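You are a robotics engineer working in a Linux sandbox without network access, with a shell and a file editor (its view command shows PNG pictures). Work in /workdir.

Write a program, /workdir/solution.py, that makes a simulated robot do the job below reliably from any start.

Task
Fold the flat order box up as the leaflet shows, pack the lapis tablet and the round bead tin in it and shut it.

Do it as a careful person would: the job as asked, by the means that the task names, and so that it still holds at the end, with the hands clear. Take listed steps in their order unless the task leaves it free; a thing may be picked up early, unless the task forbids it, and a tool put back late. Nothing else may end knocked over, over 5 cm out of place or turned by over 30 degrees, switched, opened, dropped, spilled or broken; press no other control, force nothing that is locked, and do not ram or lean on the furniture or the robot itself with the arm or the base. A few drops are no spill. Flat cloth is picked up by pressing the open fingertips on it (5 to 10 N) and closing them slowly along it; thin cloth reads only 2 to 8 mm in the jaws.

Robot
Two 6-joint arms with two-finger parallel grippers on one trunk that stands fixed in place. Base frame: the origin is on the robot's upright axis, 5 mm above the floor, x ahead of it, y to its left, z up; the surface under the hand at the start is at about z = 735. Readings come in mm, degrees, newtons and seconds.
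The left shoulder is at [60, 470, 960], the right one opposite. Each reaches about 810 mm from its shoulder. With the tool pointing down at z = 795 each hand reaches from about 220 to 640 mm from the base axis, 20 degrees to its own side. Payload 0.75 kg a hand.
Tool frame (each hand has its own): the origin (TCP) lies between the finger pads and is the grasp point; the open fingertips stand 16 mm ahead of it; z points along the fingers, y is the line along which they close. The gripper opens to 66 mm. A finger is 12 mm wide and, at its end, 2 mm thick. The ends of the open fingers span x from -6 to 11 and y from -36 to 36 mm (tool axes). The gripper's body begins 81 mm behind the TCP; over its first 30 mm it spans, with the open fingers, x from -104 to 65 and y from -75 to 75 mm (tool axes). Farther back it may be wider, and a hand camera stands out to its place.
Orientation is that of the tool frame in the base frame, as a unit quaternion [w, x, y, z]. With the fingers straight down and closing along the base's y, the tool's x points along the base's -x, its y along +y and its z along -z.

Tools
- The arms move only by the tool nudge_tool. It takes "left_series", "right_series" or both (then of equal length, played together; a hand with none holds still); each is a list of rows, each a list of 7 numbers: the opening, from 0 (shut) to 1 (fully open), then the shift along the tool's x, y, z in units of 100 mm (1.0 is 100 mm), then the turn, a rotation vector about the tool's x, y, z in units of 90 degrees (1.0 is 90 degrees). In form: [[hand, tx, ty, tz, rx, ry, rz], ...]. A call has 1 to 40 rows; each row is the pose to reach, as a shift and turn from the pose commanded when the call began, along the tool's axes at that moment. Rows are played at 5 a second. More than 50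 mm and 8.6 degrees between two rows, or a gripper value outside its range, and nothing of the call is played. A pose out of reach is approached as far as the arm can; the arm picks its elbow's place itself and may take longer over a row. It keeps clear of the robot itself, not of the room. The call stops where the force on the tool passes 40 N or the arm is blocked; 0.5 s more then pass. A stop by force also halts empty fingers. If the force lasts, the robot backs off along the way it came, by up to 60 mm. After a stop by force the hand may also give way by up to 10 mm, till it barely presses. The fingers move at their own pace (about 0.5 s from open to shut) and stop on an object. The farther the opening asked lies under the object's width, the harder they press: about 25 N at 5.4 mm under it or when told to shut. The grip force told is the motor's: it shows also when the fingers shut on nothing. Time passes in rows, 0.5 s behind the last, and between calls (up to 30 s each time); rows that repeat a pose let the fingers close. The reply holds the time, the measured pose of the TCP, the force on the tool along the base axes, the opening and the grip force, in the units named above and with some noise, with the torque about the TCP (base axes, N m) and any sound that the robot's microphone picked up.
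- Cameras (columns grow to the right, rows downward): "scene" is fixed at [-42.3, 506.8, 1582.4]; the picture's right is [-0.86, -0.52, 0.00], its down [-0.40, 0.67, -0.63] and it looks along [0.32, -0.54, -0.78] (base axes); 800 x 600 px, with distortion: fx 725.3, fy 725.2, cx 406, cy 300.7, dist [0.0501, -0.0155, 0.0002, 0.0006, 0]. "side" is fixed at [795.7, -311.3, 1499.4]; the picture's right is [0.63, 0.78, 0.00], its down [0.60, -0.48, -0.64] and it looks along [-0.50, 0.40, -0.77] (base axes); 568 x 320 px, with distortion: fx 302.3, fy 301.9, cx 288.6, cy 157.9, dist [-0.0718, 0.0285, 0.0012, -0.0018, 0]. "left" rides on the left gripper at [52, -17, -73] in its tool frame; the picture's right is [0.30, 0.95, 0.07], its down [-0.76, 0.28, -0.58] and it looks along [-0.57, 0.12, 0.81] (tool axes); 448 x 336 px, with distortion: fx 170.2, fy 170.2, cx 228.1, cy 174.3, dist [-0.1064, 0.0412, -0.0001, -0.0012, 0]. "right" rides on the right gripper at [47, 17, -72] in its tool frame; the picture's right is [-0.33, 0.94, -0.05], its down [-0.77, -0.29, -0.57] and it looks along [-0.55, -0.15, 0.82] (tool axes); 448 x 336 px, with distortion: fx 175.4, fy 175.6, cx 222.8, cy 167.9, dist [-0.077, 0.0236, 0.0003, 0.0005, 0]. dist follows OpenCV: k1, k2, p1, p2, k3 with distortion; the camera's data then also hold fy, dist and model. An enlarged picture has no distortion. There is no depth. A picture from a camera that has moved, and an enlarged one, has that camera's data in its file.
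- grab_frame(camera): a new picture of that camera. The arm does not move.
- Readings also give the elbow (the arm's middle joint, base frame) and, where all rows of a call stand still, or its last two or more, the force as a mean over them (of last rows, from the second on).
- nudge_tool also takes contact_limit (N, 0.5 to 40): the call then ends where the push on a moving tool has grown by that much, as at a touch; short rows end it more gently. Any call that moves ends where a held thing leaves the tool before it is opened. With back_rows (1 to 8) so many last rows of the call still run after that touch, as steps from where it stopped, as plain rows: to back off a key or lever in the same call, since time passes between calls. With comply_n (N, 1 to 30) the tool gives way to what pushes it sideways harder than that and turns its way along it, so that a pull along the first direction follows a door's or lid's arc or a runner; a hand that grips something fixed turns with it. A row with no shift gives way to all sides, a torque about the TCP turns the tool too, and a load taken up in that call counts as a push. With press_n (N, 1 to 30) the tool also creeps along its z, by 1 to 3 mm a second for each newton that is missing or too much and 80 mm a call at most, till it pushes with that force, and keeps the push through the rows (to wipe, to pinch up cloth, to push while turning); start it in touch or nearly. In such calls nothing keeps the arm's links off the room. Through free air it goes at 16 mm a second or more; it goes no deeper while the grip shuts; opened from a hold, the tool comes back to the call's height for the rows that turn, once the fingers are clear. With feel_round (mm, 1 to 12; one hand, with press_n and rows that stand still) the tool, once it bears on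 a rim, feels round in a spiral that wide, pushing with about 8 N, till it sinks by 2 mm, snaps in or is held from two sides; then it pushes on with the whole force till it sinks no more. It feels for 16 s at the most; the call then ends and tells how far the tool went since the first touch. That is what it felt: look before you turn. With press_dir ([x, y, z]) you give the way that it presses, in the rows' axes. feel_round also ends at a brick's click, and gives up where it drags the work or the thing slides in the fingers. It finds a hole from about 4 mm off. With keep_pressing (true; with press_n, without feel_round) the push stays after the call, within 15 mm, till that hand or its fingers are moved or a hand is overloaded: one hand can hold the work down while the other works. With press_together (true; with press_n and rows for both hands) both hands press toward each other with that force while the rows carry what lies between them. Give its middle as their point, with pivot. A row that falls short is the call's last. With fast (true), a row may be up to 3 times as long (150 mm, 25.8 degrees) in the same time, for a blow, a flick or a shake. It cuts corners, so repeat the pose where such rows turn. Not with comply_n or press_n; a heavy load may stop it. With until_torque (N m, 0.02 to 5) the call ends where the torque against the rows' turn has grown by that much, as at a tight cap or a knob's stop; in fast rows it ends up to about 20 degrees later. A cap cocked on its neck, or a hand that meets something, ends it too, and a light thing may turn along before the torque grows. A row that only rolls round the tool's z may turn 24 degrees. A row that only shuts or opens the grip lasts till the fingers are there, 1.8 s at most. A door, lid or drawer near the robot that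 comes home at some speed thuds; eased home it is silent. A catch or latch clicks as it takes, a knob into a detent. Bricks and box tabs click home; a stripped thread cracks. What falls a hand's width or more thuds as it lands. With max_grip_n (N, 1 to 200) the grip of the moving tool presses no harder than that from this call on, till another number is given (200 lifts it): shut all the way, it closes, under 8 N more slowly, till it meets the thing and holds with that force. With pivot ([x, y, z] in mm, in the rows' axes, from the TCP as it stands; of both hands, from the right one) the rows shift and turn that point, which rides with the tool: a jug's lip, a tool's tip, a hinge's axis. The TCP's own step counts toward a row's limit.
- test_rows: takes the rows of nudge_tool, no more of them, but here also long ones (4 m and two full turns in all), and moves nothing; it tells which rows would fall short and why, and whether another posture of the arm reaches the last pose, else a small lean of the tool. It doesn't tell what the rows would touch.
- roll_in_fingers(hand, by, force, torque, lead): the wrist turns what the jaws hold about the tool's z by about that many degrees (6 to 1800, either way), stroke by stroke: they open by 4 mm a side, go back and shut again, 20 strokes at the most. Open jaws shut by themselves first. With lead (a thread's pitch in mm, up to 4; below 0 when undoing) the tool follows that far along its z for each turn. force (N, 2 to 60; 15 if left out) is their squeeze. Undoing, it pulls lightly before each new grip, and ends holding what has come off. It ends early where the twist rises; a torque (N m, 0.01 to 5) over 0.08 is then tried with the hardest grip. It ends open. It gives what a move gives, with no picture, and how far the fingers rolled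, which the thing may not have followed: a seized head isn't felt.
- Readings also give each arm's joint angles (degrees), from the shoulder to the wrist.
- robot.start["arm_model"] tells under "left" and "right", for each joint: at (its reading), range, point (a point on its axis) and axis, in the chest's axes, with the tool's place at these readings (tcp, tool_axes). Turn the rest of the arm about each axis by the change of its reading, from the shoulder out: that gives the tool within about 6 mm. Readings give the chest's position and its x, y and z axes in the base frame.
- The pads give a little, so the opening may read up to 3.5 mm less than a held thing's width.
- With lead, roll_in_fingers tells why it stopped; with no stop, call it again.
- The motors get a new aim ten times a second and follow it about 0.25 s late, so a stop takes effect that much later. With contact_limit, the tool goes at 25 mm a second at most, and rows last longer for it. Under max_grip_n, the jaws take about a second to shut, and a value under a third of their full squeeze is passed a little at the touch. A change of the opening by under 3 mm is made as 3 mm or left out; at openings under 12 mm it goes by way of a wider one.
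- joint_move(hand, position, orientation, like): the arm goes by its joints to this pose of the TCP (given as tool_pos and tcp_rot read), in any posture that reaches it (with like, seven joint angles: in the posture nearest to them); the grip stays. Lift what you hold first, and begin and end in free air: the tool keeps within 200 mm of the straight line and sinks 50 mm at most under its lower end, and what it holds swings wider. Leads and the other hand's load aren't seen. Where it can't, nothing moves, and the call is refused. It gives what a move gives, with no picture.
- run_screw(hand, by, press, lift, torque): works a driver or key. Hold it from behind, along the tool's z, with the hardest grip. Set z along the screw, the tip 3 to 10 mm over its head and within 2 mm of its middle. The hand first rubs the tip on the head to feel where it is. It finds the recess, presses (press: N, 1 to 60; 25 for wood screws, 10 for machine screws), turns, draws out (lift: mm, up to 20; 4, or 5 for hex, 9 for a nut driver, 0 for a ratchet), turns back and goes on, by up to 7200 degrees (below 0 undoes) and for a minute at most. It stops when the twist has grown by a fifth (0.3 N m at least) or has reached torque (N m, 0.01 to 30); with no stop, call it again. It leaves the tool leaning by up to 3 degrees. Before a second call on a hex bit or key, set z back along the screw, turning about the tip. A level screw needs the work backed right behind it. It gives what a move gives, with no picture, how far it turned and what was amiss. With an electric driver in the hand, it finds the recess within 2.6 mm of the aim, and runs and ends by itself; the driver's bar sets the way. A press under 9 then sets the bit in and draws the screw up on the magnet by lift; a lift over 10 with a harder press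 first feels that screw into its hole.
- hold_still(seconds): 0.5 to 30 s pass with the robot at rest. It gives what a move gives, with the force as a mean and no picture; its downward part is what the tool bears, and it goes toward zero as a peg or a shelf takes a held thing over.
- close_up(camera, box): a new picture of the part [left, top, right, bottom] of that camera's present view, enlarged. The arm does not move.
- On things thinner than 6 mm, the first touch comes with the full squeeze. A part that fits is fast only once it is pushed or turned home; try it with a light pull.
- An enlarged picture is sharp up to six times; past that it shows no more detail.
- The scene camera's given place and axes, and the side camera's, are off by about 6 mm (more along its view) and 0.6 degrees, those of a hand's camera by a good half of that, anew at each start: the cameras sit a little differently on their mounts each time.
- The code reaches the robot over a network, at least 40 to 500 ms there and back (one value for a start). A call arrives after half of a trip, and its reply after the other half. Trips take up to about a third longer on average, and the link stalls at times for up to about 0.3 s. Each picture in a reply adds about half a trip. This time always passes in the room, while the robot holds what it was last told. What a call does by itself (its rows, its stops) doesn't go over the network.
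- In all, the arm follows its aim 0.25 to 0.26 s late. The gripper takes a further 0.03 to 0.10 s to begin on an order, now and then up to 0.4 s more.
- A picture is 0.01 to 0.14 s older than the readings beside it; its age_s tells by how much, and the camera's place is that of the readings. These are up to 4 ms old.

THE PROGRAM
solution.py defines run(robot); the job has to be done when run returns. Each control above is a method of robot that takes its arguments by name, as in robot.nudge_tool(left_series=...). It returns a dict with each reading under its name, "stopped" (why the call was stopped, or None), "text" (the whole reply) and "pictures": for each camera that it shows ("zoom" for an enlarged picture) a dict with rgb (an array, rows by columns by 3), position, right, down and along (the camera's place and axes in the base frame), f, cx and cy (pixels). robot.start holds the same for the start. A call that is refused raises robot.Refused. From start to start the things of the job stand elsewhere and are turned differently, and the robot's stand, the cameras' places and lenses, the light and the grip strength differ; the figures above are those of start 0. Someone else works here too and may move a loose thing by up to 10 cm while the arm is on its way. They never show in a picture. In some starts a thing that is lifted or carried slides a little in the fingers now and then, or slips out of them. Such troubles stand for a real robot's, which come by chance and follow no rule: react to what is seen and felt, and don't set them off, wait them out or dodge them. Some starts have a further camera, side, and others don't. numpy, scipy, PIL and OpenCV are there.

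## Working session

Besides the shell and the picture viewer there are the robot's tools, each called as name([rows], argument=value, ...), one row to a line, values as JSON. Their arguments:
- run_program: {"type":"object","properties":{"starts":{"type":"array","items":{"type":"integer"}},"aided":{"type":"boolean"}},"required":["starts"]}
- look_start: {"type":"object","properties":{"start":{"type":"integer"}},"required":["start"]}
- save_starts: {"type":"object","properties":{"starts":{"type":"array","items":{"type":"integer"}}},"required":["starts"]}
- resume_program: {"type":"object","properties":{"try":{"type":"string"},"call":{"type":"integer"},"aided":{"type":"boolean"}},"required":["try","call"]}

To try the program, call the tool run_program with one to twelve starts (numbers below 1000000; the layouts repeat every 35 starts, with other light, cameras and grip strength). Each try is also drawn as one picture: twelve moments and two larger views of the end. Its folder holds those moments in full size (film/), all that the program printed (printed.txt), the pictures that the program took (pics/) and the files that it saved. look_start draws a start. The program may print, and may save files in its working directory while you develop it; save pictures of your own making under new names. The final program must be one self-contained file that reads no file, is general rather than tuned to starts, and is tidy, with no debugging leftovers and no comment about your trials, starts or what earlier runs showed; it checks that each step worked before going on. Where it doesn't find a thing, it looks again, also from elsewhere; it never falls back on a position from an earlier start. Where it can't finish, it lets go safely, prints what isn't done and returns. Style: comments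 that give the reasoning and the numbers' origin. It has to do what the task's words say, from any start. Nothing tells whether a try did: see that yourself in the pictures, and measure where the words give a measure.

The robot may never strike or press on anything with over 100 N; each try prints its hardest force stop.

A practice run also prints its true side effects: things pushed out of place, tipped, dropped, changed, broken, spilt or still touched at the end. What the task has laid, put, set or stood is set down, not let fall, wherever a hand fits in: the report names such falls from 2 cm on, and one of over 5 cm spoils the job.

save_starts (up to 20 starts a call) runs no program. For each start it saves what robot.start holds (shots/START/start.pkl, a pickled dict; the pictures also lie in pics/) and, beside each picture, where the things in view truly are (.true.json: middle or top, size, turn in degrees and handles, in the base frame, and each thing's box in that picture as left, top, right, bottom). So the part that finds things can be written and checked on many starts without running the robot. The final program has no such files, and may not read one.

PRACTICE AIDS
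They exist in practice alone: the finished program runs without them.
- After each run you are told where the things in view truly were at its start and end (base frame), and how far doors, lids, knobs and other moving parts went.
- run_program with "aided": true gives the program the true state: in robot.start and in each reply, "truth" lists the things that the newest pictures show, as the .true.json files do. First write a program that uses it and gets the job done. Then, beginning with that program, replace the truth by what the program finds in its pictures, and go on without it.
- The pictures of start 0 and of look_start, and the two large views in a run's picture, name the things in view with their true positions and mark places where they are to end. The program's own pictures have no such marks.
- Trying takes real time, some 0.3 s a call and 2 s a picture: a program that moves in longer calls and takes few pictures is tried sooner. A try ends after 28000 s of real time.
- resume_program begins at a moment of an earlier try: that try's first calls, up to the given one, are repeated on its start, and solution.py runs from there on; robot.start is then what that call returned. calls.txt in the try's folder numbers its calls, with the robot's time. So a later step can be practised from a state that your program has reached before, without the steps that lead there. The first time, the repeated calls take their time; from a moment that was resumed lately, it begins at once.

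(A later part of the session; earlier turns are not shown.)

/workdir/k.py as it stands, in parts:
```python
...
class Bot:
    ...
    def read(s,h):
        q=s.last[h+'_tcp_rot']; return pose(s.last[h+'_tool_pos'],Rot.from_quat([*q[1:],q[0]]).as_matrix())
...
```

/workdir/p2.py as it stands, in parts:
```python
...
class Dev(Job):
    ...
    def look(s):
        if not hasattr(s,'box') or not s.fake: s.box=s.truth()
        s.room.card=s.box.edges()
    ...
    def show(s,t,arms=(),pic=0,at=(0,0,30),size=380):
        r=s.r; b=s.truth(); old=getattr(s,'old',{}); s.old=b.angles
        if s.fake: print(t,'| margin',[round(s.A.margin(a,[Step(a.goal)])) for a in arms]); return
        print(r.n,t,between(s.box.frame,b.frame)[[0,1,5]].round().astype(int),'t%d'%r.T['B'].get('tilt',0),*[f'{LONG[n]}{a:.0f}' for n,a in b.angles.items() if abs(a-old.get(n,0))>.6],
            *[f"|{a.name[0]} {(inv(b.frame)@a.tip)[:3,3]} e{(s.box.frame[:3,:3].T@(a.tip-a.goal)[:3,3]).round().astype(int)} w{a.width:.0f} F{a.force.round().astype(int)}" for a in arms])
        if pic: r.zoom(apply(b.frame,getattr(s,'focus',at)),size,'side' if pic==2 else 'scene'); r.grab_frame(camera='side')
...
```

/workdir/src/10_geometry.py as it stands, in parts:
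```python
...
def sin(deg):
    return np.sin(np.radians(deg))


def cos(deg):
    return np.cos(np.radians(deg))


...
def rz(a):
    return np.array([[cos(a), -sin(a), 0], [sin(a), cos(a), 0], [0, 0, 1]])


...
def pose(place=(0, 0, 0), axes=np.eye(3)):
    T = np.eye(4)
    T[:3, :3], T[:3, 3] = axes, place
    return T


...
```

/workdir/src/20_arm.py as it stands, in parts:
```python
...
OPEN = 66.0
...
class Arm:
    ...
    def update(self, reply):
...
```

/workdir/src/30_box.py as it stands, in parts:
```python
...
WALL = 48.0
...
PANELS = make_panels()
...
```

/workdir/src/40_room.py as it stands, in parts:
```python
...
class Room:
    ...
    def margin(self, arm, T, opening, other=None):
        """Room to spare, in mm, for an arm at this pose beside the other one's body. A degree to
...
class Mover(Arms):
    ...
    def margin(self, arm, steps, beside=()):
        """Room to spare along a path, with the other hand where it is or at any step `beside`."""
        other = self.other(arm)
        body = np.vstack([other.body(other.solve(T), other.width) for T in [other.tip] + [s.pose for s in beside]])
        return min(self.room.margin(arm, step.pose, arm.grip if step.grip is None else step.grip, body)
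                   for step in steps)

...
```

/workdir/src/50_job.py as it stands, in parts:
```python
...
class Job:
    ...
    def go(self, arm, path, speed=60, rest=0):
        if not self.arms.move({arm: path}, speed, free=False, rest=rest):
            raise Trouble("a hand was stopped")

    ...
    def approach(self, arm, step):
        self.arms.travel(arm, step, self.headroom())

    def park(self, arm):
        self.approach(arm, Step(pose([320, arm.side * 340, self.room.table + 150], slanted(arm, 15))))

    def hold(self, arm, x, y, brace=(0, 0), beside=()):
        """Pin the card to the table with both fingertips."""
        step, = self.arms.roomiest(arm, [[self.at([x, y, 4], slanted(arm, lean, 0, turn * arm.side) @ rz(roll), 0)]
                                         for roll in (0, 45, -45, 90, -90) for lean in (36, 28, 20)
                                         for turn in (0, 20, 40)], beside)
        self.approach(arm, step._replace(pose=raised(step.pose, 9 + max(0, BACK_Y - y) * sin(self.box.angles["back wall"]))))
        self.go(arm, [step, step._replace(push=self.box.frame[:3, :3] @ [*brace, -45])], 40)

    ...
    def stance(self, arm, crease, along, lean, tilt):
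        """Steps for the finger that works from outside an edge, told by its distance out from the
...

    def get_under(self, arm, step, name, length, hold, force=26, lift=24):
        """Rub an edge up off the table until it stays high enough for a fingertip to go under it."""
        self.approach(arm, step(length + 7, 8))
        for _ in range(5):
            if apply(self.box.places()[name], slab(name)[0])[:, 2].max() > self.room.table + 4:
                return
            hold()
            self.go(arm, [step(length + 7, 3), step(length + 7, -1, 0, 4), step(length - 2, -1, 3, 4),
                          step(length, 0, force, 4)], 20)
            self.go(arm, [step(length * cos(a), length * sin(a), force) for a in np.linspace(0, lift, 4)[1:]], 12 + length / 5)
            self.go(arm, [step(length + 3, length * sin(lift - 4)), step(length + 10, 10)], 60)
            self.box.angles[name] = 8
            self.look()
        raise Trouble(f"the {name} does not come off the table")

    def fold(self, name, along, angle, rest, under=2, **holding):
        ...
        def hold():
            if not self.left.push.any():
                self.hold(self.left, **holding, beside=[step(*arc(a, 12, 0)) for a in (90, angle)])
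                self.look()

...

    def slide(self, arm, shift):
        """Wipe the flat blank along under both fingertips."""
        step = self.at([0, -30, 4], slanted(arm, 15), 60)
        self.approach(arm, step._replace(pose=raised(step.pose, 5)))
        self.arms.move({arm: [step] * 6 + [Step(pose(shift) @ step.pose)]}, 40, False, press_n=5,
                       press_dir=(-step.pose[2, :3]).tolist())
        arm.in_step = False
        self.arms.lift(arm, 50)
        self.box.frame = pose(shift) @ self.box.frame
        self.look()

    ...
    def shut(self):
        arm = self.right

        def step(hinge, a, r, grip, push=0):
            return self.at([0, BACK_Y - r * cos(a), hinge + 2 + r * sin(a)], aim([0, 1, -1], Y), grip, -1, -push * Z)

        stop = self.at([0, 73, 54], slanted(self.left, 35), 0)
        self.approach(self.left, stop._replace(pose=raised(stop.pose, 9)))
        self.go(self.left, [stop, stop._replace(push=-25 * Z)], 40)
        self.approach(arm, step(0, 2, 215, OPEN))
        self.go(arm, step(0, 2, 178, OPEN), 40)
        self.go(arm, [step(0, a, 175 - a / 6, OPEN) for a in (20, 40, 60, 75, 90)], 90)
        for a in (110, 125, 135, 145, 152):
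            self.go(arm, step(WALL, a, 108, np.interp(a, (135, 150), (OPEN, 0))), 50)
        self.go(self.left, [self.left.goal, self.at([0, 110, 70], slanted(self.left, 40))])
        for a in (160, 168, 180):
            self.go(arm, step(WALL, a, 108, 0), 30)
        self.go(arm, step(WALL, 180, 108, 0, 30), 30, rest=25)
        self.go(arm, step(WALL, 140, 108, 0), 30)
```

```bash
cd /workdir && cat src/30_box.py src/40_room.py; cat p2.py d.py mk.sh chk.sh last.sh
```

```text
# ---------------------------------------------------------------- the box

# The blank as it lies flat, in mm from the middle of its floor, measured in pictures of it:
# y runs to the front wall, x to the far side, z up from the table.
CARD = 3.0
SIDE_X, EAR_Y, FRONT_Y, BACK_Y, WING_X = 81.5, 73.3, 76.5, -76.7, 77.0      # creases
WALL = 48.0
LID_Y, FLAP_Y = BACK_Y - WALL, -267.9
FRONT_END, BACK_END = 177.5, -307.0
EAR_IN, EAR_OUT = 84.5, 127.3
SIDES = {-1: "near", 1: "far"}

# `out` points from the crease at `hinge` out over the panel.
Panel = namedtuple("Panel", "parent hinge out outline")


def mirrored(*half):
    return np.array(half + tuple((-x, y) for x, y in half[::-1]), np.float32)


def make_panels():
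    panels = {
        "floor": Panel(None, 0 * Y, Y, mirrored((SIDE_X, BACK_Y), (SIDE_X, FRONT_Y))),
        "front wall": Panel("floor", FRONT_Y * Y, Y, mirrored((82.6, FRONT_Y), (82.6, 124.6))),
        "wall top": Panel("front wall", 124.6 * Y, Y, mirrored((78.3, 124.6), (78.3, 131.4))),
        "inner wall": Panel("wall top", 131.4 * Y, Y, mirrored(
            (78.3, 131.4), (75.5, FRONT_END), (62, FRONT_END), (60, 180.5), (29, 180.5), (27, FRONT_END))),
        "back wall": Panel("floor", BACK_Y * Y, -Y, mirrored((81.3, LID_Y), (81.3, BACK_Y))),
        "lid": Panel("back wall", LID_Y * Y, -Y, mirrored((77.3, FLAP_Y), (77.3, LID_Y))),
        "flap": Panel("lid", FLAP_Y * Y, -Y, mirrored((60.5, BACK_END), (72, FLAP_Y)))}
    for k, name in SIDES.items():
        def shape(*corners):
            return (np.array(corners) * [k, 1])[::k].astype(np.float32)

        panels[name + " side"] = Panel("floor", k * SIDE_X * X, k * X, shape(
            (SIDE_X, -EAR_Y), (129.3, -EAR_Y), (129.3, EAR_Y), (SIDE_X, EAR_Y)))
        panels[name + " front ear"] = Panel(name + " side", EAR_Y * Y, Y, shape(
            (EAR_IN, EAR_Y), (EAR_OUT, EAR_Y), (EAR_OUT, 113.6), (117.3, 133), (EAR_IN, 133)))
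        panels[name + " back ear"] = Panel(name + " side", -EAR_Y * Y, -Y, shape(
            (EAR_IN, -127.6), (117.5, -127.6), (EAR_OUT, -108), (EAR_OUT, -EAR_Y), (EAR_IN, -EAR_Y)))
        panels[name + " wing"] = Panel("lid", k * WING_X * X, k * X, shape(
            (WING_X, -260), (117, -245), (117, -174), (109, -158), (101, -146), (93, -137), (85, -132),
            (WING_X, -131)))
    return panels


PANELS = make_panels()


def rim(outline, step=4):
    """Points along an anticlockwise outline, clear of its corners, and its outward normals there."""
    points, normals = [], []
    for a, b in zip(outline, np.roll(outline, -1, 0)):
        length, along = norm(b - a), unit(b - a)
        for t in np.linspace(2.5, length - 2.5, int((length - 3) / step)):
            points.append([*a + along * t, CARD / 2])
            normals.append([along[1], -along[0], 0])
    return np.array(points), np.array(normals)


RIMS = {name: rim(panel.outline) for name, panel in PANELS.items()}


def creased(name, angle):
    """How a fold of `angle` degrees moves a panel against its parent."""
    panel = PANELS[name]
    hinge = panel.hinge + CARD / 2 * Z
    turn = rx(angle * panel.out[1]) if panel.out[1] else ry(-angle * panel.out[0])
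    return pose(hinge - turn @ hinge, turn)


class Box:
    """Where the box stands and how far each crease is folded."""

    def __init__(self, frame, angles=None):
        self.frame = frame
        self.angles = dict(angles or dict.fromkeys(PANELS, 0.0))

    def folded(self, changes):
        return Box(self.frame, {**self.angles, **changes})

    def moved(self, x, y, turn, z=0.0):
        return Box(self.frame @ pose([x, y, z], rz(turn)), self.angles)

    def places(self):
        """For each panel, the pose that takes its flat coordinates into the base frame."""
        places = {None: self.frame}
        for name, panel in PANELS.items():
            places[name] = places[panel.parent] @ creased(name, self.angles[name])
        del places[None]
        return places

    def edges(self):
        return np.vstack([apply(T, RIMS[name][0][::3]) for name, T in self.places().items()])


# ---------------------------------------------------------------- keeping clear

DECK_FRONT, DECK_TOP = 173, 842     # the robot's own deck, between its shoulders
AMPLE = 20                          # mm of clearance beyond which more is no better


class Room:
    """What the arms have to keep clear of."""

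    def __init__(self, table):
        self.table = table
        self.card = np.zeros((0, 3))    # points along the box's edges

    def clearance(self, body):
        x, y, z, radius = body.T
        deck = np.hypot(np.maximum(x - DECK_FRONT, 0), np.maximum(z - DECK_TOP, 0))
        deck += np.minimum(np.maximum(x - DECK_FRONT, z - DECK_TOP), 0)
        # The table's height is known best, so less room is needed there; the fingers may touch it.
        card = cdist(body[8:, :3], self.card) - radius[8:, None]
        return min((deck - radius).min(), 2 * (z - radius - self.table)[8:].min(), card.min(initial=AMPLE))

    def margin(self, arm, T, opening, other=None):
        """Room to spare, in mm, for an arm at this pose beside the other one's body. A degree to
        a joint's limit, or to the straight wrist that cannot be steered, counts as 2 mm."""
        q = arm.solve(T)
        body = arm.body(q, opening)
        spare = min(AMPLE, 2 * (arm.slack(q) - 6), 2 * (q[4] - 10), self.clearance(body))
        if other is not None:
            gaps = cdist(body[:, :3], other[:, :3]) - body[:, None, 3] - other[:, 3]
            spare = min(spare, gaps.min())
        return spare


def raised(T, by):
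    return pose(Z * by) @ T


def slanted(arm, lean, tilt=0.0, turn=0.0):
    """A hand that leans back toward its own side, tilts its top along x, and closes along x."""
    return rz(turn) @ ry(tilt) @ aim([0, -arm.side * sin(lean), -cos(lean)], arm.side * X)


class Mover(Arms):
    """Takes the hands from one piece of work to the next."""

    def __init__(self, robot, room):
        super().__init__(robot)
        self.room = room

    def margin(self, arm, steps, beside=()):
        """Room to spare along a path, with the other hand where it is or at any step `beside`."""
        other = self.other(arm)
        body = np.vstack([other.body(other.solve(T), other.width) for T in [other.tip] + [s.pose for s in beside]])
        return min(self.room.margin(arm, step.pose, arm.grip if step.grip is None else step.grip, body)
                   for step in steps)

    def roomiest(self, arm, paths, beside=()):
        """Of several ways to do a thing, the first one that has the most room."""
        path = max(paths, key=lambda steps: self.margin(arm, steps, beside))
        if self.margin(arm, path, beside) < -4:
            raise Trouble(f"the {arm.name} hand has no room")
        return path

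    def over(self, arm, T, height):
        lowest = (arm.body(arm.solve(T), OPEN) @ [0, 0, 1, -1]).min()
        return raised(T, max(0, self.room.table + height - lowest))

    def lift(self, arm, height):
        """Let go of any push and rise until all of the hand is that high over the table."""
        T = self.over(arm, arm.goal, height)
        if T[2, 3] > arm.goal[2, 3] + 3 or arm.push.any():
            self.move({arm: [arm.goal, T]}, 160)
        if not arm.in_step:
            self.swing(arm, raised(T, 10))

    def travel(self, arm, step, height):
        """Rise, cross over by the joints, clear of the other arm, and come down onto `step`."""
        self.lift(arm, height)
        first, last = arm.solve(arm.goal), arm.solve(self.over(arm, step.pose, height))
        grip = arm.grip if step.grip is None else step.grip

        def by_way_of(*stops):
            return [Step(arm.forward(q), grip) for a, b in zip(stops, stops[1:])
                    for q in np.linspace(a, b, int(abs(b - a).max() / 7) + 2)[1:]]

        def back(q, out, up):
            return arm.solve(pose([0, arm.side * out, up]) @ arm.forward(q))

        def spare(steps):
            dip = max(self.over(arm, s.pose, height)[2, 3] - s.pose[2, 3] for s in steps)
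            return min(self.margin(arm, steps), AMPLE + 10 - 2 * dip)

        routes = [by_way_of(first, last)] + [by_way_of(first, back(first, *by), back(last, *by), last)
                                             for by in ((40, 20), (90, 40), (150, 60), (0, 80))]
        route = max(routes, key=spare)
        if spare(route) < -4:
            raise Trouble(f"the {arm.name} hand has no way through")
        if not (self.move({arm: route}, 200) and self.move({arm: step}, 140)):
            raise Trouble(f"the {arm.name} hand met something on its way")
        self.settle(arm)


import sys,traceback
LONG={n.replace('right','near').replace('left','far').replace('lid wing','wing').replace('lid flap','flap'):k for n,k in SHORT.items()}
class Dev(Job):
    def __init__(s,robot):
        s.r=r=Spy(robot); Job.__init__(s,r); s.A=A=s.arms; s.L,s.R=L,R=A.both; s.fake=type(robot).__name__=='Fake'; s.film=(); r.joints=[]
        r.cams=cams_of(r.grab_frame(camera='scene')); r.cams.update(cams_of(r.grab_frame(camera='side')))
        global CAL,B0,T0
        if r.start['time_s']==0 and not s.fake:
            CAL,B0,T0=s.calibrate(); open('cal.py','w').write(f"CAL={[[x.tolist() for x in c] for c in CAL]}\nB0=np.array({B0.tolist()})\nT0=np.array({T0.tolist()})\n"); print('calibrated at',r.n)
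        for a,c in zip(A.both,CAL): a.offset,a.flex,a.mount=map(np.array,c)
        s.room.table=B0[2,3]; L.goal,R.goal=L.tip,R.tip; s.look()
        move=A.move
        def spy(paths,*a,**k):
            ok=move(paths,*a,**k); f=sys._getframe(1)
            r.joints+=[(a.name,a.q,a.sent,a.force,a.push,a.in_step,a.way,k.get('free',True),a.lag(a.q,a.way)) for a in paths]
            if k.get('free',True): return ok
            while f.f_code.co_name in('go','both'): f=f.f_back
            s.show(f.f_code.co_name,paths,f.f_code.co_name in s.film); return ok
        A.move=spy
    def truth(s): return Box(B0@inv(T0)@s.r.frame(0),{'floor':0,**{n:s.r.T[k]['now'] for n,k in LONG.items()}})
    def look(s):
        if not hasattr(s,'box') or not s.fake: s.box=s.truth()
        s.room.card=s.box.edges()
    def item(s,n):
        t=s.r.T[n]; return Item(B0@inv(T0)@pose([*t['centre'][:2],0],rz(t['yaw'])),t['size'])
    def show(s,t,arms=(),pic=0,at=(0,0,30),size=380):
        r=s.r; b=s.truth(); old=getattr(s,'old',{}); s.old=b.angles
        if s.fake: print(t,'| margin',[round(s.A.margin(a,[Step(a.goal)])) for a in arms]); return
        print(r.n,t,between(s.box.frame,b.frame)[[0,1,5]].round().astype(int),'t%d'%r.T['B'].get('tilt',0),*[f'{LONG[n]}{a:.0f}' for n,a in b.angles.items() if abs(a-old.get(n,0))>.6],
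            *[f"|{a.name[0]} {(inv(b.frame)@a.tip)[:3,3]} e{(s.box.frame[:3,:3].T@(a.tip-a.goal)[:3,3]).round().astype(int)} w{a.width:.0f} F{a.force.round().astype(int)}" for a in arms])
        if pic: r.zoom(apply(b.frame,getattr(s,'focus',at)),size,'side' if pic==2 else 'scene'); r.grab_frame(camera='side')
    def calibrate(s):
        r,A=s.r,s.A; L,R=A.both; C=Calibration(A.both,r.start); cands=[]
        for n,p in r.start['pictures'].items():
            for sc,b in find_box(View(p),738):
                if sc>.25:
                    v=View(p); k,_=fit_camera(v,lambda reach:box_outline(v,b,reach)); cands.append((k,b))
        C.lies.append(max(cands,key=lambda c:c[0])[1].frame)
        def axes(arm,lean,tilt,yaw): return rz(yaw*arm.side)@ry(tilt)@aim([0,-arm.side*sin(lean),-cos(lean)],arm.side*X)
        def sight(arm,T,coarse):
            try: A.swing(arm,T)
            except r.Refused as e: print('refused',e,arm.solve(T)); return
            pic=r.grab_frame(camera=arm.name)['pictures'][arm.name]
            if coarse==1:
                v=View(pic,arm); v.pose=C.mounts[arm is R]; k,cov=fit_camera(v,lambda reach:finger_outline(v,reach),(14,8,4,2),(3,.35))
                if k>25: C.add(v,None,cov)
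            v=View(pic,arm); b=Box(C.lies[-1]); k,cov=fit_camera(v,lambda reach:box_outline(v,b,reach),(24,16,8,4,2))
            if k>80: C.add(v,b.frame,cov); C.solve() if coarse else 0
        for arm in A.both: A.move({arm:Step(pose([0,0,max(0,1000-arm.tip[2,3])])@arm.tip,66)})
        for p,a in(((380,330,980),(10,0,0)),((330,200,1000),(0,15,60)),((330,350,900),(30,-15,20))):
            for arm in A.both: sight(arm,pose(np.array(p)*[1,arm.side,1],axes(arm,*a)),1)
        B=C.lies[-1]
        for arm in A.both:
            e=arm.side
            for p,a in(((-80,110,60),(10,0,0)),((90,110,60),(25,0,0)),((0,30,80),(40,0,0)),((-60,100,100),(25,30,0)),((60,100,90),(20,-35,0))):
                T=B@pose(np.array(p)*[1,e,1],axes(arm,*a))
                if arm.slack(arm.solve(T))>3: sight(arm,T,0)
            A.swing(arm,pose([330,e*350,900],axes(arm,20,0,0)))
        B=C.solve(); r.grab_frame(camera='side'); print('cal',abs(C.misses).max(1))
        return [(a.offset,a.flex,a.mount) for a in A.both],B,r.frame(0)
def run(robot):
    j=Dev(robot)
    try: steps(j,j.L,j.R)
    except Exception: print(*[l for l in traceback.format_exc().split('\n') if '^^' not in l][-8:],sep='\n')
    finally: j.r.save(); pickle.dump(j.r.joints,open('joints.pkl','wb'))
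def steps(j,L,R):
    z=j.room.table
    if j.fake: j.box.frame=pose([412,108,z],rz(-2)); j.box.angles.update({n:90 for n in PANELS if n.split()[-1] in('side','ear','top') or n in('front wall','inner wall')}); j.park(R)
    j.back()
    if j.fake: j.box.angles['back wall']=10
    j.park(L); j.fold('far wing',-205,155,25,8,y=-185,x=-30)
    j.park(L); j.look(); j.fold('near wing',-205,155,25,8,y=-185,x=30)
    j.park(L); j.look(); j.fold('flap',0,165,35,8,y=-150,x=0); j.park(R); j.park(L); j.show('',pic=1,at=(0,-130,30),size=500); j.look()
    j.carry(L,j.item('lapis tablet'),[j.box.frame@pose([-28,-5,3],rz(a)) for a in(90,-90)])
    j.carry(L,j.item('round bead tin'),[j.box.frame@pose([36,-5,3],rz(a)) for a in(0,180)]); j.park(L); j.show('',pic=1); j.look()
    j.film=('shut',); j.focus=(0,0,70); j.shut(); j.park(L); j.park(R); j.show('',pic=1)
cat src/[1-9]*.py src/dev.py src/devhand.py cal7.py p2.py d.py > solution.py
bash mk.sh; python3 fake.py ${1:-16} | uniq | head; uniq -c out.txt | cut -c1-150 | grep -v 'margin \[[12][0-9]' | tr -s ' '
#!/bin/bash
# last.sh [cols w count] : print last run and montage of zooms
d=$(ls -d runs/* | tail -1); echo $d; cat $d/out.txt | tail -${N:-0}; f=$(ls $d/pics/*${P:-zoom}.png 2>/dev/null | tail -${3:-12})
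if [ -n "$f" ]; then python3 mont.py tmp/m.jpg ${1:-3} ${2:-600} $f; else python3 -c "import cv2,numpy;cv2.imwrite('tmp/m.jpg',numpy.zeros((8,8)))"; fi
```

```bash
cd /workdir && cat src/35_vision.py src/dev.py; cat fake.py; ls runs | tail -3; ls runs/053*; grep -n -i "fold\|under\|hold" runs/053*/out.txt | head -40
```

```text
# ---------------------------------------------------------------- pictures


class View:
    """A picture and the camera that took it."""

    def __init__(self, picture, arm=None):
        self.rgb = cv2.GaussianBlur(picture["rgb"].astype(np.float32), (0, 0), .7) + 8
        self.focal = np.array([picture["f"], picture.get("fy", picture["f"])])
        self.centre = np.array([picture["cx"], picture["cy"]])
        self.dist = np.zeros(5) if picture.get("dist") is None else picture["dist"]
        self.size = np.array(self.rgb.shape[1::-1])
        axes = np.column_stack([picture["right"], picture["down"], picture["along"]])
        self.pose = pose(picture["position"], Rotation.from_matrix(axes).as_matrix())
        self.arm = arm
        if arm:
            self.q, self.opening, self.pose = arm.q, arm.width, arm.tip @ arm.mount

    def pixels(self, points, camera=None):
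        p = apply(inv(self.pose if camera is None else camera), points)
        x, y = (np.clip(p[..., i] / np.maximum(p[..., 2], 1), -3, 3) for i in (0, 1))
        k1, k2, p1, p2, k3 = self.dist
        r2 = x * x + y * y
        bent = np.minimum(r2, 1.5 * norm(self.centre / self.focal) ** 2)   # the model holds in view only
        scale = 1 + bent * (k1 + bent * (k2 + bent * k3))
        return self.centre + self.focal * np.stack([x * scale + 2 * p1 * x * y + p2 * (r2 + 2 * x * x),
                                                    y * scale + 2 * p2 * x * y + p1 * (r2 + 2 * y * y)], -1)

    def colours(self, pixels):
        """Red, green and blue at these pixels; outside the picture a neutral black."""
        found = cv2.remap(self.rgb, pixels.astype(np.float32).reshape(len(pixels), -1, 2), None,
                          cv2.INTER_LINEAR, borderValue=(1, 1, 1))
        return np.moveaxis(found.reshape(*pixels.shape[:-1], 3), -1, 0)

    def across(self, points, along, outward):
        """Pixels of points on edges that run `along`, and the picture's normals of these edges."""
        at = self.pixels(points)
        normals = (self.pixels(points + along) - at)[:, ::-1] * [1, -1]
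        normals /= norm(normals, axis=1, keepdims=True) + 1e-9
        return at, normals * np.sign((normals * (self.pixels(points + outward) - at)).sum(1, keepdims=True))

    def find_edges(self, at, normals, reach, judge):
        """Search `reach` pixels along the normals for the sharpest step that `judge` accepts."""
        steps = np.arange(-reach - 3, reach + 3.1, .5)
        rgb = self.colours(at[:, None] + normals[:, None] * steps[:, None])
        slope = abs(rgb[:2, :, 5:-7] - rgb[:2, :, 7:-5]).sum(0)
        merit = slope * judge(rgb[:, :, :-12], rgb[:, :, 12:]) * (np.minimum(rgb[0, :, :-12], rgb[0, :, 12:]) > 8)
        rows, best = np.arange(len(at)), merit.argmax(1).clip(1, slope.shape[1] - 2)
        before, peak, after = (slope[rows, best + i] for i in (-1, 0, 1))
        shift = steps[6:-6][best] + np.clip((after - before) / (4 * peak - 2 * before - 2 * after + 1e-6), -1, 1) / 2
        return at + normals * shift[:, None], merit[rows, best] > 14


def warmth(rgb):
    """Above zero for card and below it for the green mat; they differ by 0.3 or more in any light."""
    return np.log(rgb[0] / np.sqrt(rgb[1] * rgb[2]))


def card_on_mat(inside, outside):
    return (warmth(inside) > np.maximum(warmth(outside) + .2, .03)) & (outside[1] > 1.05 * outside[0])


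def finger_on_anything(inside, outside):
    return (inside.max(0) < 110) & (outside[1] > 1.4 * inside[1])


def slab(name):
    outline = PANELS[name].outline
    return [np.column_stack([outline, np.full(len(outline), z)]) for z in (0, CARD)]


def paint(size, polygons):
    mask = np.zeros(size[::-1], np.uint8)
    for polygon in polygons:
        cv2.fillPoly(mask, [np.round(polygon * 16).astype(np.int32)], 1, shift=4)
    return mask


def box_mask(view, box):
    return paint(view.size, [view.pixels(apply(T, face)) for name, T in box.places().items() for face in slab(name)])


def lookup(mask, pixels):
    at = np.clip(np.round(pixels).astype(int), 0, np.array(mask.shape[1::-1]) - 1)
    return mask[at[..., 1], at[..., 0]]


class Outline:
    """Edges found in a picture, and the points of a model that belong on them."""

    def __init__(self, view, places):
        self.view, self.places, self.points = view, places, {}
        self.found, self.normals = np.zeros((2, 0, 2))

    def search(self, name, points, at, normals, reach, judge):
        if len(points):
            found, good = self.view.find_edges(at, normals, reach, judge)
            self.points[name] = points[good]
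            self.found, self.normals = np.vstack([self.found, found[good]]), np.vstack([self.normals, normals[good]])

    def misses(self, places=None, camera=None):
        """Pixels by which the model would miss the edges from these places or this camera."""
        places = places or self.places
        points = np.vstack([np.zeros((0, 3))] + [apply(places[name], p) for name, p in self.points.items()])
        return ((self.view.pixels(points, camera) - self.found) * self.normals).sum(1)


def box_outline(view, box, reach):
    """Where the box's edges stand against the mat."""
    outline, mask = Outline(view, box.places()), box_mask(view, box)
    for name, T in outline.places.items():
        points, out = RIMS[name]
        sight = apply(inv(T), view.pose[:3, 3]) - points
        # Of a cut edge's two borders, the outline is the one between a seen and an unseen face.
        face = -np.sign((sight * out).sum(1) * sight[:, 2])[:, None] * Z
        points = points + face * CARD / 2
        at, normals = view.across(apply(T, points), np.cross(out, Z) @ T[:3, :3].T, (out + face) @ T[:3, :3].T)
        bare = lookup(mask, at + 3 * normals) + lookup(mask, at + 5 * normals) == 0
        bare &= ((at > 4) & (at < view.size - 5)).all(1)
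        outline.search(name, points[bare], at[bare], normals[bare], reach, card_on_mat)
    return outline


def finger_outline(view, reach):
    """Where the ends of its own fingers show in a hand camera whose pose is told from them."""
    edges = []
    for side in (1, -1):
        flats = [0, -side, -FINGER_GAP], [0, side, FINGER_GAP + FINGER_THICKENS]
        for v, flat in enumerate(flats):
            edges += [(on_finger(side, view.opening, u, v, 0), X, flat, Z) for u in np.linspace(-.7, .7, 5)]
            for u in (1, -1):
                edge = on_finger(side, view.opening, u, v, np.arange(3, 22, 2))
                edges += [(point, edge[1] - edge[0], flat, [u, 0, FINGER_WIDENS + u * FINGER_DRIFT]) for point in edge]
    points, along, one, other = np.array(edges).transpose(1, 0, 2)
    sight = view.pose[:3, 3] - points
    bare = (sight * one).sum(1) * (sight * other).sum(1) < 0
    outline = Outline(view, {"hand": np.eye(4)})
    outline.search("hand", points[bare], *view.across(points[bare], along[bare], (one + other)[bare]),
                   reach, finger_on_anything)
    return outline


def fit_camera(view, outline_within, reaches=(16, 8, 4, 2), doubt=(20, 4)):
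    """Move the view's camera, by about `doubt` mm and degrees at most, until an outline fits.
    Gives the number of edge points that agree and the covariance of the camera's pose."""
    first = view.pose
    shift = np.zeros(6)
    for reach in reaches:
        outline = outline_within(reach)
        shift, covariance = robust_fit(lambda v: outline.misses(camera=first @ small(v)) * 4 / reach,
                                       np.repeat(doubt, 3), shift)
        view.pose = first @ small(shift)
    return (abs(outline.misses()) < .7).sum(), covariance


# The table as seen from above, in cells of 5 mm, over all that the arms can reach.
CELL, CORNER = 5, np.array([0, -800])
CELLS = np.stack(np.meshgrid(np.arange(0, 900, CELL), np.arange(0, 1500, CELL)), -1) + CORNER


def cell_of(points):
    return (np.asarray(points)[..., :2] - CORNER) / CELL


def from_above(view, height, cells=CELLS):
    return view.colours(view.pixels(np.dstack([cells, np.full(cells.shape[:2], height)])))


def find_box(view, height, angles=None):
    """The best place for the box's shape in a picture, with card inside it and mat around it,
    for either way round. Each comes with a score between 0 and 1."""
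    rgb = from_above(view, height)
    card = ((warmth(rgb) > .05) & (rgb[0] > 110)).astype(np.float32)
    mat = ((rgb[1] > 1.09 * rgb[0]) & (rgb[1] > 55)).astype(np.float32)
    found = []
    for turn in range(-90, 270, 5):
        shape = Box(pose(axes=rz(turn)), angles)
        inside = paint((141, 141), [apply(T, slab(name)[0])[:, :2] / CELL + 70 for name, T in shape.places().items()])
        ring = cv2.dilate(inside, np.ones((9, 9))) - inside
        score = cv2.filter2D(card - mat, -1, inside / inside.sum(), borderType=cv2.BORDER_CONSTANT)
        score *= cv2.filter2D(mat, -1, ring / ring.sum(), borderType=cv2.BORDER_CONSTANT)
        found.append((score.max(), Box(pose([*CELLS.reshape(-1, 2)[score.argmax()], height], rz(turn)), angles)))
    return [max(half, key=lambda scored: scored[0]) for half in (found[:36], found[36:])]


# ---------------------------------------------------------------- calibration

# A hand camera's pose as measured against the blank while it lay in its place number `lie`,
# or, with no `lie`, against its own fingers.
Sighting = namedtuple("Sighting", "arm q lie camera weight")

# How far each error may be expected to go: joint offsets, flex per N m, the camera's mount.
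ERROR_SIZES = np.array([2, 2, 2, 2, 2, 2, .01, .08, .25, 1, 1, 1, 3, 3, 4, .5, .5, .5])
# What the errors leave unexplained at the fingertips, in mm and degrees.
ARM_SCATTER, FINGER_SCATTER = np.repeat([.6, .15], 3), np.repeat([.2, 1.], 3)


class Calibration:
    """Finds the errors of the arms' readings, with the flat blank as the target."""

    def __init__(self, arms, start):
        self.arms, self.sightings, self.lies = arms, [], []
        for arm in arms:
            arm.mount = inv(arm.read) @ View(start["pictures"][arm.name]).pose
        self.mounts = [arm.mount for arm in arms]
        self.errors = np.zeros((2, len(ERROR_SIZES)))

    def add(self, view, target, covariance):
        """Note a fitted view of the blank in frame `target`, or of the fingers if that is None."""
        lever = inv(view.arm.mount)[:3, 3]
        to_camera = np.block([[np.eye(3), np.cross(np.eye(3), np.radians(lever))], [np.zeros((3, 3)), np.eye(3)]])
        scatter = to_camera * (FINGER_SCATTER if target is None else ARM_SCATTER)
        weight = inv(np.linalg.cholesky(covariance + scatter @ scatter.T))
        if target is None:
            self.sightings.append(Sighting(view.arm, view.q, None, view.pose, weight))
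        else:
            self.sightings.append(Sighting(view.arm, view.q, len(self.lies) - 1, inv(target) @ view.pose, weight))

    def solve(self):
        """Set the arms' errors to fit all sightings; gives the blank's present frame."""
        def adopt(values):
            self.errors = values[:self.errors.size].reshape(2, -1)
            for arm, mount, errors in zip(self.arms, self.mounts, self.errors * ERROR_SIZES):
                arm.offset, arm.flex, arm.mount = errors[:6], errors[6:12], mount @ small(errors[12:])
            height, *lies = values[self.errors.size:]
            self.lies = [pose([x, y, height], rz(turn)) for x, y, turn in np.reshape(lies, (-1, 3))]

        def misses(values):
            adopt(values)
            return np.concatenate([self.errors.ravel()] + [s.weight @ between(
                s.camera, s.arm.mount if s.lie is None else inv(self.lies[s.lie]) @ s.arm.true_pose(s.q) @ s.arm.mount)
                for s in self.sightings])

        first = np.r_[self.errors.ravel(), self.lies[-1][2, 3],
                      np.ravel([[*T[:2, 3], heading(T[:, 0])] for T in self.lies])]
        fit = least_squares(lambda change: misses(first + change), 0 * first, diff_step=None, loss="soft_l1",
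                            f_scale=2, max_nfev=30, ftol=1e-4)
        self.misses = misses(first + fit.x)[self.errors.size:].reshape(-1, 6)
        return self.lies[-1]


import pickle
np.set_printoptions(precision=1,suppress=True,linewidth=220)
SHORT={'right side':'Rs','left side':'Ls','right front ear':'Rf','left front ear':'Lf','right back ear':'Rb','left back ear':'Lb','front wall':'F','wall top':'T','inner wall':'I','back wall':'Bk','lid':'Lid','right lid wing':'Rw','left lid wing':'Lw','lid flap':'Fl'}
class Spy:
    """dev wrapper: logs all calls"""
    def __init__(s,robot):
        s.r=robot; s.start=robot.start; s.Refused=robot.Refused; s.log=[]; s.n=0; s.T={n:{'now':0} for n in SHORT.values()}; s.seen=set(); s.eat('start',{},robot.start)
    def eat(s,name,k,r):
        d={a:b for a,b in r.items() if a!='pictures'}; d['pics']={c:{a:b for a,b in p.items() if a!='rgb'} for c,p in r.get('pictures',{}).items()}
        d['call']=name; d['n']=s.n; s.log.append(d); s.t=r.get('time_s',getattr(s,'t',0))
        if r.get('truth'):
            s.seen=set()
            for t in r['truth']:
                n=t['name'].replace('flat order box','').strip() or 'B'; n=SHORT.get(n,n); s.T[n]=t; s.seen.add(n)
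        odd=[l for l in r.get('text','').split('\n') if l and not l.startswith(('stops so','time_s','left_','right_','chest','left joints','right joints'))]
        if odd and name not in('grab_frame','close_up'): print('  #',s.n,name,r.get('stopped'),'|'.join(odd)[:300])
    def __getattr__(s,name):
        def f(**k):
            r=getattr(s.r,name)(**k); s.n+=1; s.eat(name,k,r); return r
        return f
    def save(s): pickle.dump(s.log,open('log.pkl','wb'))
    def state(s):
        if 'B' not in s.T: return ''
        b=s.T['B']; return f"B{[int(v) for v in b['centre']]} {wrap(b['yaw']-180):.0f} t{b.get('tilt',0):.0f} "+' '.join(f"{n}{s.T[n]['now']:.0f}" for n in SHORT.values() if n in s.seen and abs(s.T[n]['now'])>.6)
    def zoom(s,p,size=400,cam='scene'):
        c=s.cams[cam]; q=np.asarray(p)-c['position']; z=q@c['along']; u=c['f']*q@c['right']/z+c['cx']; v=c['f']*q@c['down']/z+c['cy']; w=size/2*c['f']/z; H,W=c['shape']
        return s.close_up(camera=cam,box=[int(max(0,u-w)),int(max(0,v-w*.75)),int(min(W,u+w)),int(min(H,v+w*.75))])
    def frame(s,z):
        P=[];Q=[]
        for n,k,p in(('B','centre',(0,0)),('Rs','pivot',(-81.5,0)),('Ls','pivot',(81.5,0)),('F','pivot',(0,76.5)),('Bk','pivot',(0,-76.7)),('T','pivot',(0,124.6)),('Lid','pivot',(0,-124.7)),('Fl','pivot',(0,-267.9))):
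            if n not in s.seen: continue
            if n=='T': p=(0,76.5+48.1*cos(s.T['F']['now']))
            if n=='Lid': p=(0,-76.7-48*cos(s.T['Bk']['now']))
            if n=='Fl': p=(0,-76.7-48*cos(s.T['Bk']['now'])-143.2*cos(s.T['Bk']['now']+s.T['Lid']['now']))
            P.append(complex(*p)); Q.append(complex(*s.T[n][k][:2]))
        P=np.array(P);Q=np.array(Q); w=((Q-Q.mean())*np.conj(P-P.mean())).sum(); w/=abs(w); c=Q.mean()-w*P.mean()
        return pose([c.real,c.imag,z],rz(np.degrees(np.angle(w))))
def cams_of(start): return {n:{**{k:v for k,v in c.items() if k!='rgb'},'shape':c['rgb'].shape[:2]} for n,c in start['pictures'].items()}

import builtins
_out=open('out.txt','w')
def print(*a,sep=' '): builtins.print(__import__('re').sub(' +',' ',sep.join(map(str,a))).replace('[ ','['),file=_out,flush=True)
# dry run: a robot that just follows its commands
import sys,pickle,numpy as np,runpy
from scipy.spatial.transform import Rotation as Rot
from scipy.spatial import cKDTree
class Fake:
    class Refused(Exception): pass
    def __init__(s,n):
        import json,glob
        s.start=pickle.load(open(f'shots/{n}/start.pkl','rb')); s.start['truth']=[t for f in glob.glob(f'shots/{n}/pics/*true.json') for t in json.load(open(f))['things']]
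        s.r=dict(s.start,text=''); s.G=None
    def setp(s,h,T):
        s.r[h+'_tool_pos']=T[:3,3]; s.r[h+'_tcp_rot']=np.roll(Rot.from_matrix(T[:3,:3]).as_quat(),1)
        a=s.arms[h]; q=a.solve(T@s.G['TIP'],a.q)
        if abs(q[4])<7: print('near singular',h,q.round())
        a.q=q; j=np.insert(q,2,0); j[[0,4,6]]*=-a.side; s.r[h+'_joint angles']=j
    def getp(s,h): return s.G['pose'](s.r[h+'_tool_pos'],Rot.from_quat(np.roll(s.r[h+'_tcp_rot'],-1)).as_matrix())
    def joint_move(s,hand,position,orientation,like):
        a=s.arms[hand]; a.q=np.delete(like,2); a.q[[0,3,5]]*=-a.side
        s.setp(hand,s.G['pose'](position,Rot.from_quat(np.roll(orientation,-1)).as_matrix())); return s.r
    def nudge_tool(s,**k):
        T={h:s.getp(h) for h in('left','right')}; m=99
        for i in range(max(len(k.get(h+'_series',[])) for h in T)):
            for h in T:
                if h+'_series' in k: row=k[h+'_series'][i]; s.setp(h,T[h]@s.G['small'](np.array(row[1:])*np.repeat([100,90],3))); s.r[h+'_grip_width']=row[0]*66
            if i%3==0 or i==len(k.get('left_series',k.get('right_series')))-1:
                P=[s.G['apply'](s.getp(h)@s.G['TIP'],np.vstack(s.G['hand_parts'](s.r[h+'_grip_width'],s.arms[h].side))) for h in T]
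                d,ix=cKDTree(P[0]).query(P[1],distance_upper_bound=20)
                if d.min()<m: m=d.min(); wh=[s.G['apply'](np.linalg.inv(s.getp(h)@s.G['TIP']),p).round() for h,p in zip(T,(P[0][ix[d.argmin()]],P[1][d.argmin()]))]
                for h,p in zip(T,P):
                    if ((p[:,0]<174)&(p[:,2]<842)).any(): print('deck',h)
                    if p[:,2].min()<722: print('table',h,p[:,2].min())
        if m<15: print('hands',round(m),wh)
        return s.r
    def __getattr__(s,n): return lambda **k:s.r
if __name__=='__main__':
    G=runpy.run_path('solution.py'); f=Fake(int(sys.argv[1])); f.G=G; G['SAG'][:]=0; G['PLAY'][:]=0; G['PLAY_PER_NM'][:]=0; f.arms={h:G['Arm'](h,f.start) for h in('left','right')}; print=G['print']; G['run'](f)
051_start16
052_start16
053_start16
calls.txt
film
film.png
joints.pkl
log.pkl
out.txt
pics
printed.txt
solution.py
1:11 slip_under [1 -2 0] t0 Rs89 Ls92 Rf90 Rb87 Lb81 F89 T87 I92 |l [-81.9 -35.1 26.7] e[1 -1 1] w2 F[0 1 0]
2:18 slip_under [0 0 0] t1 Bk-1 |l [-81.5 -34.8 63.7] e[1 -1 0] w2 F[0 1 -4]
3:19 slip_under [0 0 0] t1 |r [-0.6 -271. 25.6] e[-1 0 0] w66 F[-5 -2 2]
4:20 slip_under [-1 1 0] t0 Bk2 Lid2 |l [-82. -35. 24.6] e[-1 0 -1] w2 F[1 -1 15]
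12:40 fold [-1 0 -1] t5 |r [84. -202.7 9.7] e[2 0 2] w66 F[11 6 -3]
13:47 hold [-1 -1 -2] t10 Lid0 |l [-25.1 -184.6 5. ] e[-1 0 1] w0 F[1 -3 24]
14:48 fold [0 0 0] t10 |r [72. -198.4 17.6] e[-7 7 1] w54 F[9 6 -4]
15:49 fold [0 0 0] t10 |r [34. -204.4 6.1] e[-11 1 -12] w14 F[-1 -2 6]
16:50 fold [0 0 0] t10 |r [71.1 -204. 71.5] e[-1 1 1] w50 F[-1 -2 -4]
17:61 fold [0 -1 1] t6 Bk11 |r [-80.8 -204.4 8.1] e[-1 -1 -2] w66 F[-4 -5 2]
18:67 hold [1 -2 1] t11 Rw6 Lw1 |l [28. -184.9 5.7] e[1 -2 2] w0 F[12 -14 27]
19:68 fold [0 0 0] t11 Rw22 |r [-85.4 -203.1 15.6] e[-5 2 -3] w56 F[-9 -1 -6]
20:69 fold [1 1 0] t11 Rw163 |r [-44.2 -209. 13. ] e[2 -4 -4] w14 F[-4 -2 6]
21:70 fold [1 1 0] t11 Rw95 |r [-74.9 -204.3 73.5] e[-1 1 1] w50 F[1 0 -4]
22:81 fold [0 -3 0] t9 Bk12 |r [0.6 -265. 4.5] e[0 -1 -1] w66 F[-6 -5 2]
23:88 hold [0 -3 0] t11 |l [0.8 -147.2 5.9] e[1 0 2] w0 F[2 -3 24]
24:89 fold [0 0 0] t11 Fl47 |r [-0.7 -261.8 17.6] e[-1 8 3] w54 F[-1 -1 -4]
25:91 fold [0 0 0] t11 Fl171 |r [-3.4 -230.3 7.9] e[-3 6 -3] w11 F[-1 1 4]
26:92 fold [0 0 0] t11 Fl102 |r [0.6 -261.5 68.8] e[1 1 0] w50 F[5 4 -3]
```

```bash
cd /workdir && python3 - <<'E'
import re
s=open('src/50_job.py').read()
a=s.index('    def get_under'); b=s.index('    def slide')
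s=s[:a]+'''    def fold(self, name, along, angle, rest, force=26, **holding):
        arm, panel = self.right, PANELS[name]
        length = (panel.outline @ panel.out[:2]).max() - panel.hinge @ panel.out

        def arc(a, depth, push):
            b = max(a, 70)
            return (length * cos(a) + 1.5 * sin(a) - depth * cos(b), 1.5 + length * sin(a) - 1.5 * cos(a) - depth * sin(b),
                    push * sin(b), -push * cos(b), OPEN - a / 3)

        step = max([self.stance(arm, name, along, lean, tilt) for tilt in (15, 8) for lean in (27, 18, 10, 0)],
                   key=lambda step: self.arms.margin(arm, [step(length + 6, 0), step(*arc(70, 12, 0)), step(*arc(angle, 12, 0))]))
        self.hold(self.left, **holding, beside=[step(*arc(a, 12, 0)) for a in (90, angle)])
        self.look()
        self.approach(arm, step(length + 7, 8))
        if self.box.angles[name] < 10:
            self.go(arm, [step(length + 7, 3), step(length + 7, -1, 0, 4), step(length - 2, -1, 3, 4),
                          step(length, 0, force, 4)], 20)
            self.go(arm, [step(length * cos(a), length * sin(a), force) for a in (9, 18, 27)], 22)
            self.go(arm, [step(length + 3, length * sin(20)), step(length + 10, 10)], 60)
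        self.go(arm, [step(length + 6, 1), step(length - 2, 1)], 30)
        self.go(arm, [step(length - 2, 1, 8), step(*arc(20, 10, 8)), step(*arc(35, 13, 8))], 30)
        self.go(arm, [step(*arc(a, 12, 12)) for a in np.linspace(50, angle, 7)], 60, rest=rest)
        self.go(arm, [step(*arc(a, 10, 0)) for a in np.linspace(angle, angle / 2, 4)] + [step(length / 2, 65, 0, 0, 50)], 80)
        self.box.angles[name] = .6 * (angle - 10)
        self.look()

'''+s[b:]
s=s.replace('''        self.go(arm, step(WALL, 180, 108, 0, 30), 30, rest=25)
''','''        self.go(arm, step(WALL, 180, 108, 0, 20), 30, rest=10)
        self.go(arm, step(WALL, 180, 108, 0, 45), 30, rest=25)
        self.go(arm, step(WALL, 175, 108, 0), 30)
''')
open('src/50_job.py','w').write(s)
E
cat > d.py <<'E'
def steps(j,L,R):
    z=j.room.table
    if j.fake: j.box.frame=pose([412,108,z],rz(-2)); j.box.angles.update({n:90 for n in PANELS if n.split()[-1] in('side','ear','top') or n in('front wall','inner wall')}); j.park(R)
    if j.fake: j.box.angles['back wall']=10
    j.park(L); j.fold('far wing',-205,155,25,y=-185,x=-10); j.park(R); j.park(L);j.show('',pic=1); j.look()
    j.film=('shut',); j.focus=(0,0,70); j.shut(); j.park(L); j.park(R); j.show('',pic=1)
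E
bash chk.sh
```

```text
 1 | margin []
 1 shut | margin [4]
 3 shut | margin [5]
 1 shut | margin [7]
 1 | margin []
```

resume_program(try="053_start16", call=410, aided=true)

```text
start 16: the program ran to its end; ended at 737 s after 78 calls; force stops 0; side effects: order box lid is still touched; picture: runs/054_start16/film.png
truly, at the start (base frame, mm): flat order box middle [427.0, -49.0, 750.0], turned 161.0 degrees; lapis tablet middle [497.0, 169.0, 757.0], turned -121.0 degrees; flat order box inside top [426.0, -51.0, 752.0], turned 161.0 degrees; round bead tin middle [468.0, 249.0, 758.0], turned -21.0 degrees; flat order box right front ear middle [361.0, 82.0, 750.0], turned to -0.0 degrees (shut 90.0, open 0.0); flat order box inner wall middle [478.0, 97.0, 750.0], turned to -0.0 degrees (shut 90.0, open 0.0); flat order box wall top middle [469.0, 72.0, 750.0], turned to -0.0 degrees (shut 90.0, open 0.0); flat order box front wall middle [460.0, 46.0, 750.0], turned to -0.0 degrees (shut 90.0, open 0.0); flat order box right back ear middle [294.0, -109.0, 750.0], turned to 0.0 degrees (shut 90.0, open 0.0); flat order box right side middle [327.0, -14.0, 750.0], turned to -0.0 degrees (shut 90.0, open 0.0); flat order box back wall middle [393.0, -144.0, 750.0], turned to -0.0 degrees (shut 90.0, open 0.0); flat order box right lid wing middle [270.0, -206.0, 750.0], turned to 0.0 degrees (shut 90.0, open 0.0); flat order box lid middle [361.0, -234.0, 750.0], turned to -0.0 degrees (shut 90.0, open 0.0); flat order box left front ear middle [560.0, 12.0, 750.0], turned to -0.0 degrees (shut 90.0, open 0.0); flat order box left back ear middle [493.0, -179.0, 750.0], turned to 0.0 degrees (shut 90.0, open 0.0); flat order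 box left side middle [526.0, -84.0, 750.0], turned to -0.0 degrees (shut 90.0, open 0.0)
truly, at the end (base frame, mm): flat order box middle [412.0, 122.0, 750.0], turned -179.0 degrees; lapis tablet middle [542.0, 313.0, 757.0], turned -1.0 degrees; flat order box inside top [412.0, 120.0, 752.0], turned -179.0 degrees; round bead tin middle [389.0, 346.0, 758.0], turned 0.0 degrees; flat order box lid middle [412.0, 117.0, 795.0], turned to 93.0 degrees (shut 90.0, open 0.0); flat order box wall top middle [412.0, 196.0, 798.0], turned to 86.9 degrees (shut 90.0, open 0.0); flat order box lid flap middle [412.0, 185.0, 772.0], turned to 97.5 degrees (shut 90.0, open 0.0); flat order box inner wall middle [412.0, 192.0, 775.0], turned to 92.3 degrees (shut 90.0, open 0.0); flat order box front wall middle [412.0, 199.0, 774.0], turned to 89.4 degrees (shut 90.0, open 0.0); flat order box left lid wing middle [486.0, 120.0, 776.0], turned to 100.5 degrees (shut 90.0, open 0.0); flat order box left front ear middle [464.0, 196.0, 774.0], turned to 89.6 degrees (shut 90.0, open 0.0); flat order box left side middle [494.0, 123.0, 774.0], turned to 89.5 degrees (shut 90.0, open 0.0); flat order box right lid wing middle [337.0, 118.0, 776.0], turned to 94.9 degrees (shut 90.0, open 0.0); flat order box right front ear middle [360.0, 195.0, 774.0], turned to 89.6 degrees (shut 90.0, open 0.0); flat order box right side middle [331.0, 121.0, 774.0], turned to 90.5 degrees (shut 90.0, open 0.0); flat order box back wall middle [413.0, 45.0, 774.0], turned to 89.9 degrees (shut 90.0, open 0.0)
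truly, parts that move: flat order box right front ear turns from 90 (shut) to 0 (open) degrees: -0 at the start, -0 to 89.6 on the way, 89.6 at the end; flat order box inner wall turns from 90 (shut) to 0 (open) degrees: -0 at the start, -0 to 92.3 on the way, 92.3 at the end; flat order box wall top turns from 90 (shut) to 0 (open) degrees: -0 at the start, -0 to 86.9 on the way, 86.9 at the end; flat order box front wall turns from 90 (shut) to 0 (open) degrees: -0 at the start, -0 to 89.5 on the way, 89.4 at the end; flat order box right back ear turns from 90 (shut) to 0 (open) degrees: 0 at the start, 0 to 89.1 on the way, 89.1 at the end; flat order box right side turns from 90 (shut) to 0 (open) degrees: -0 at the start, -0 to 90.6 on the way, 90.5 at the end; flat order box back wall turns from 90 (shut) to 0 (open) degrees: -0 at the start, -1.1 to 90.5 on the way, 89.9 at the end; flat order box right lid wing turns from 90 (shut) to 0 (open) degrees: 0 at the start, 0 to 162.9 on the way, 94.9 at the end
```

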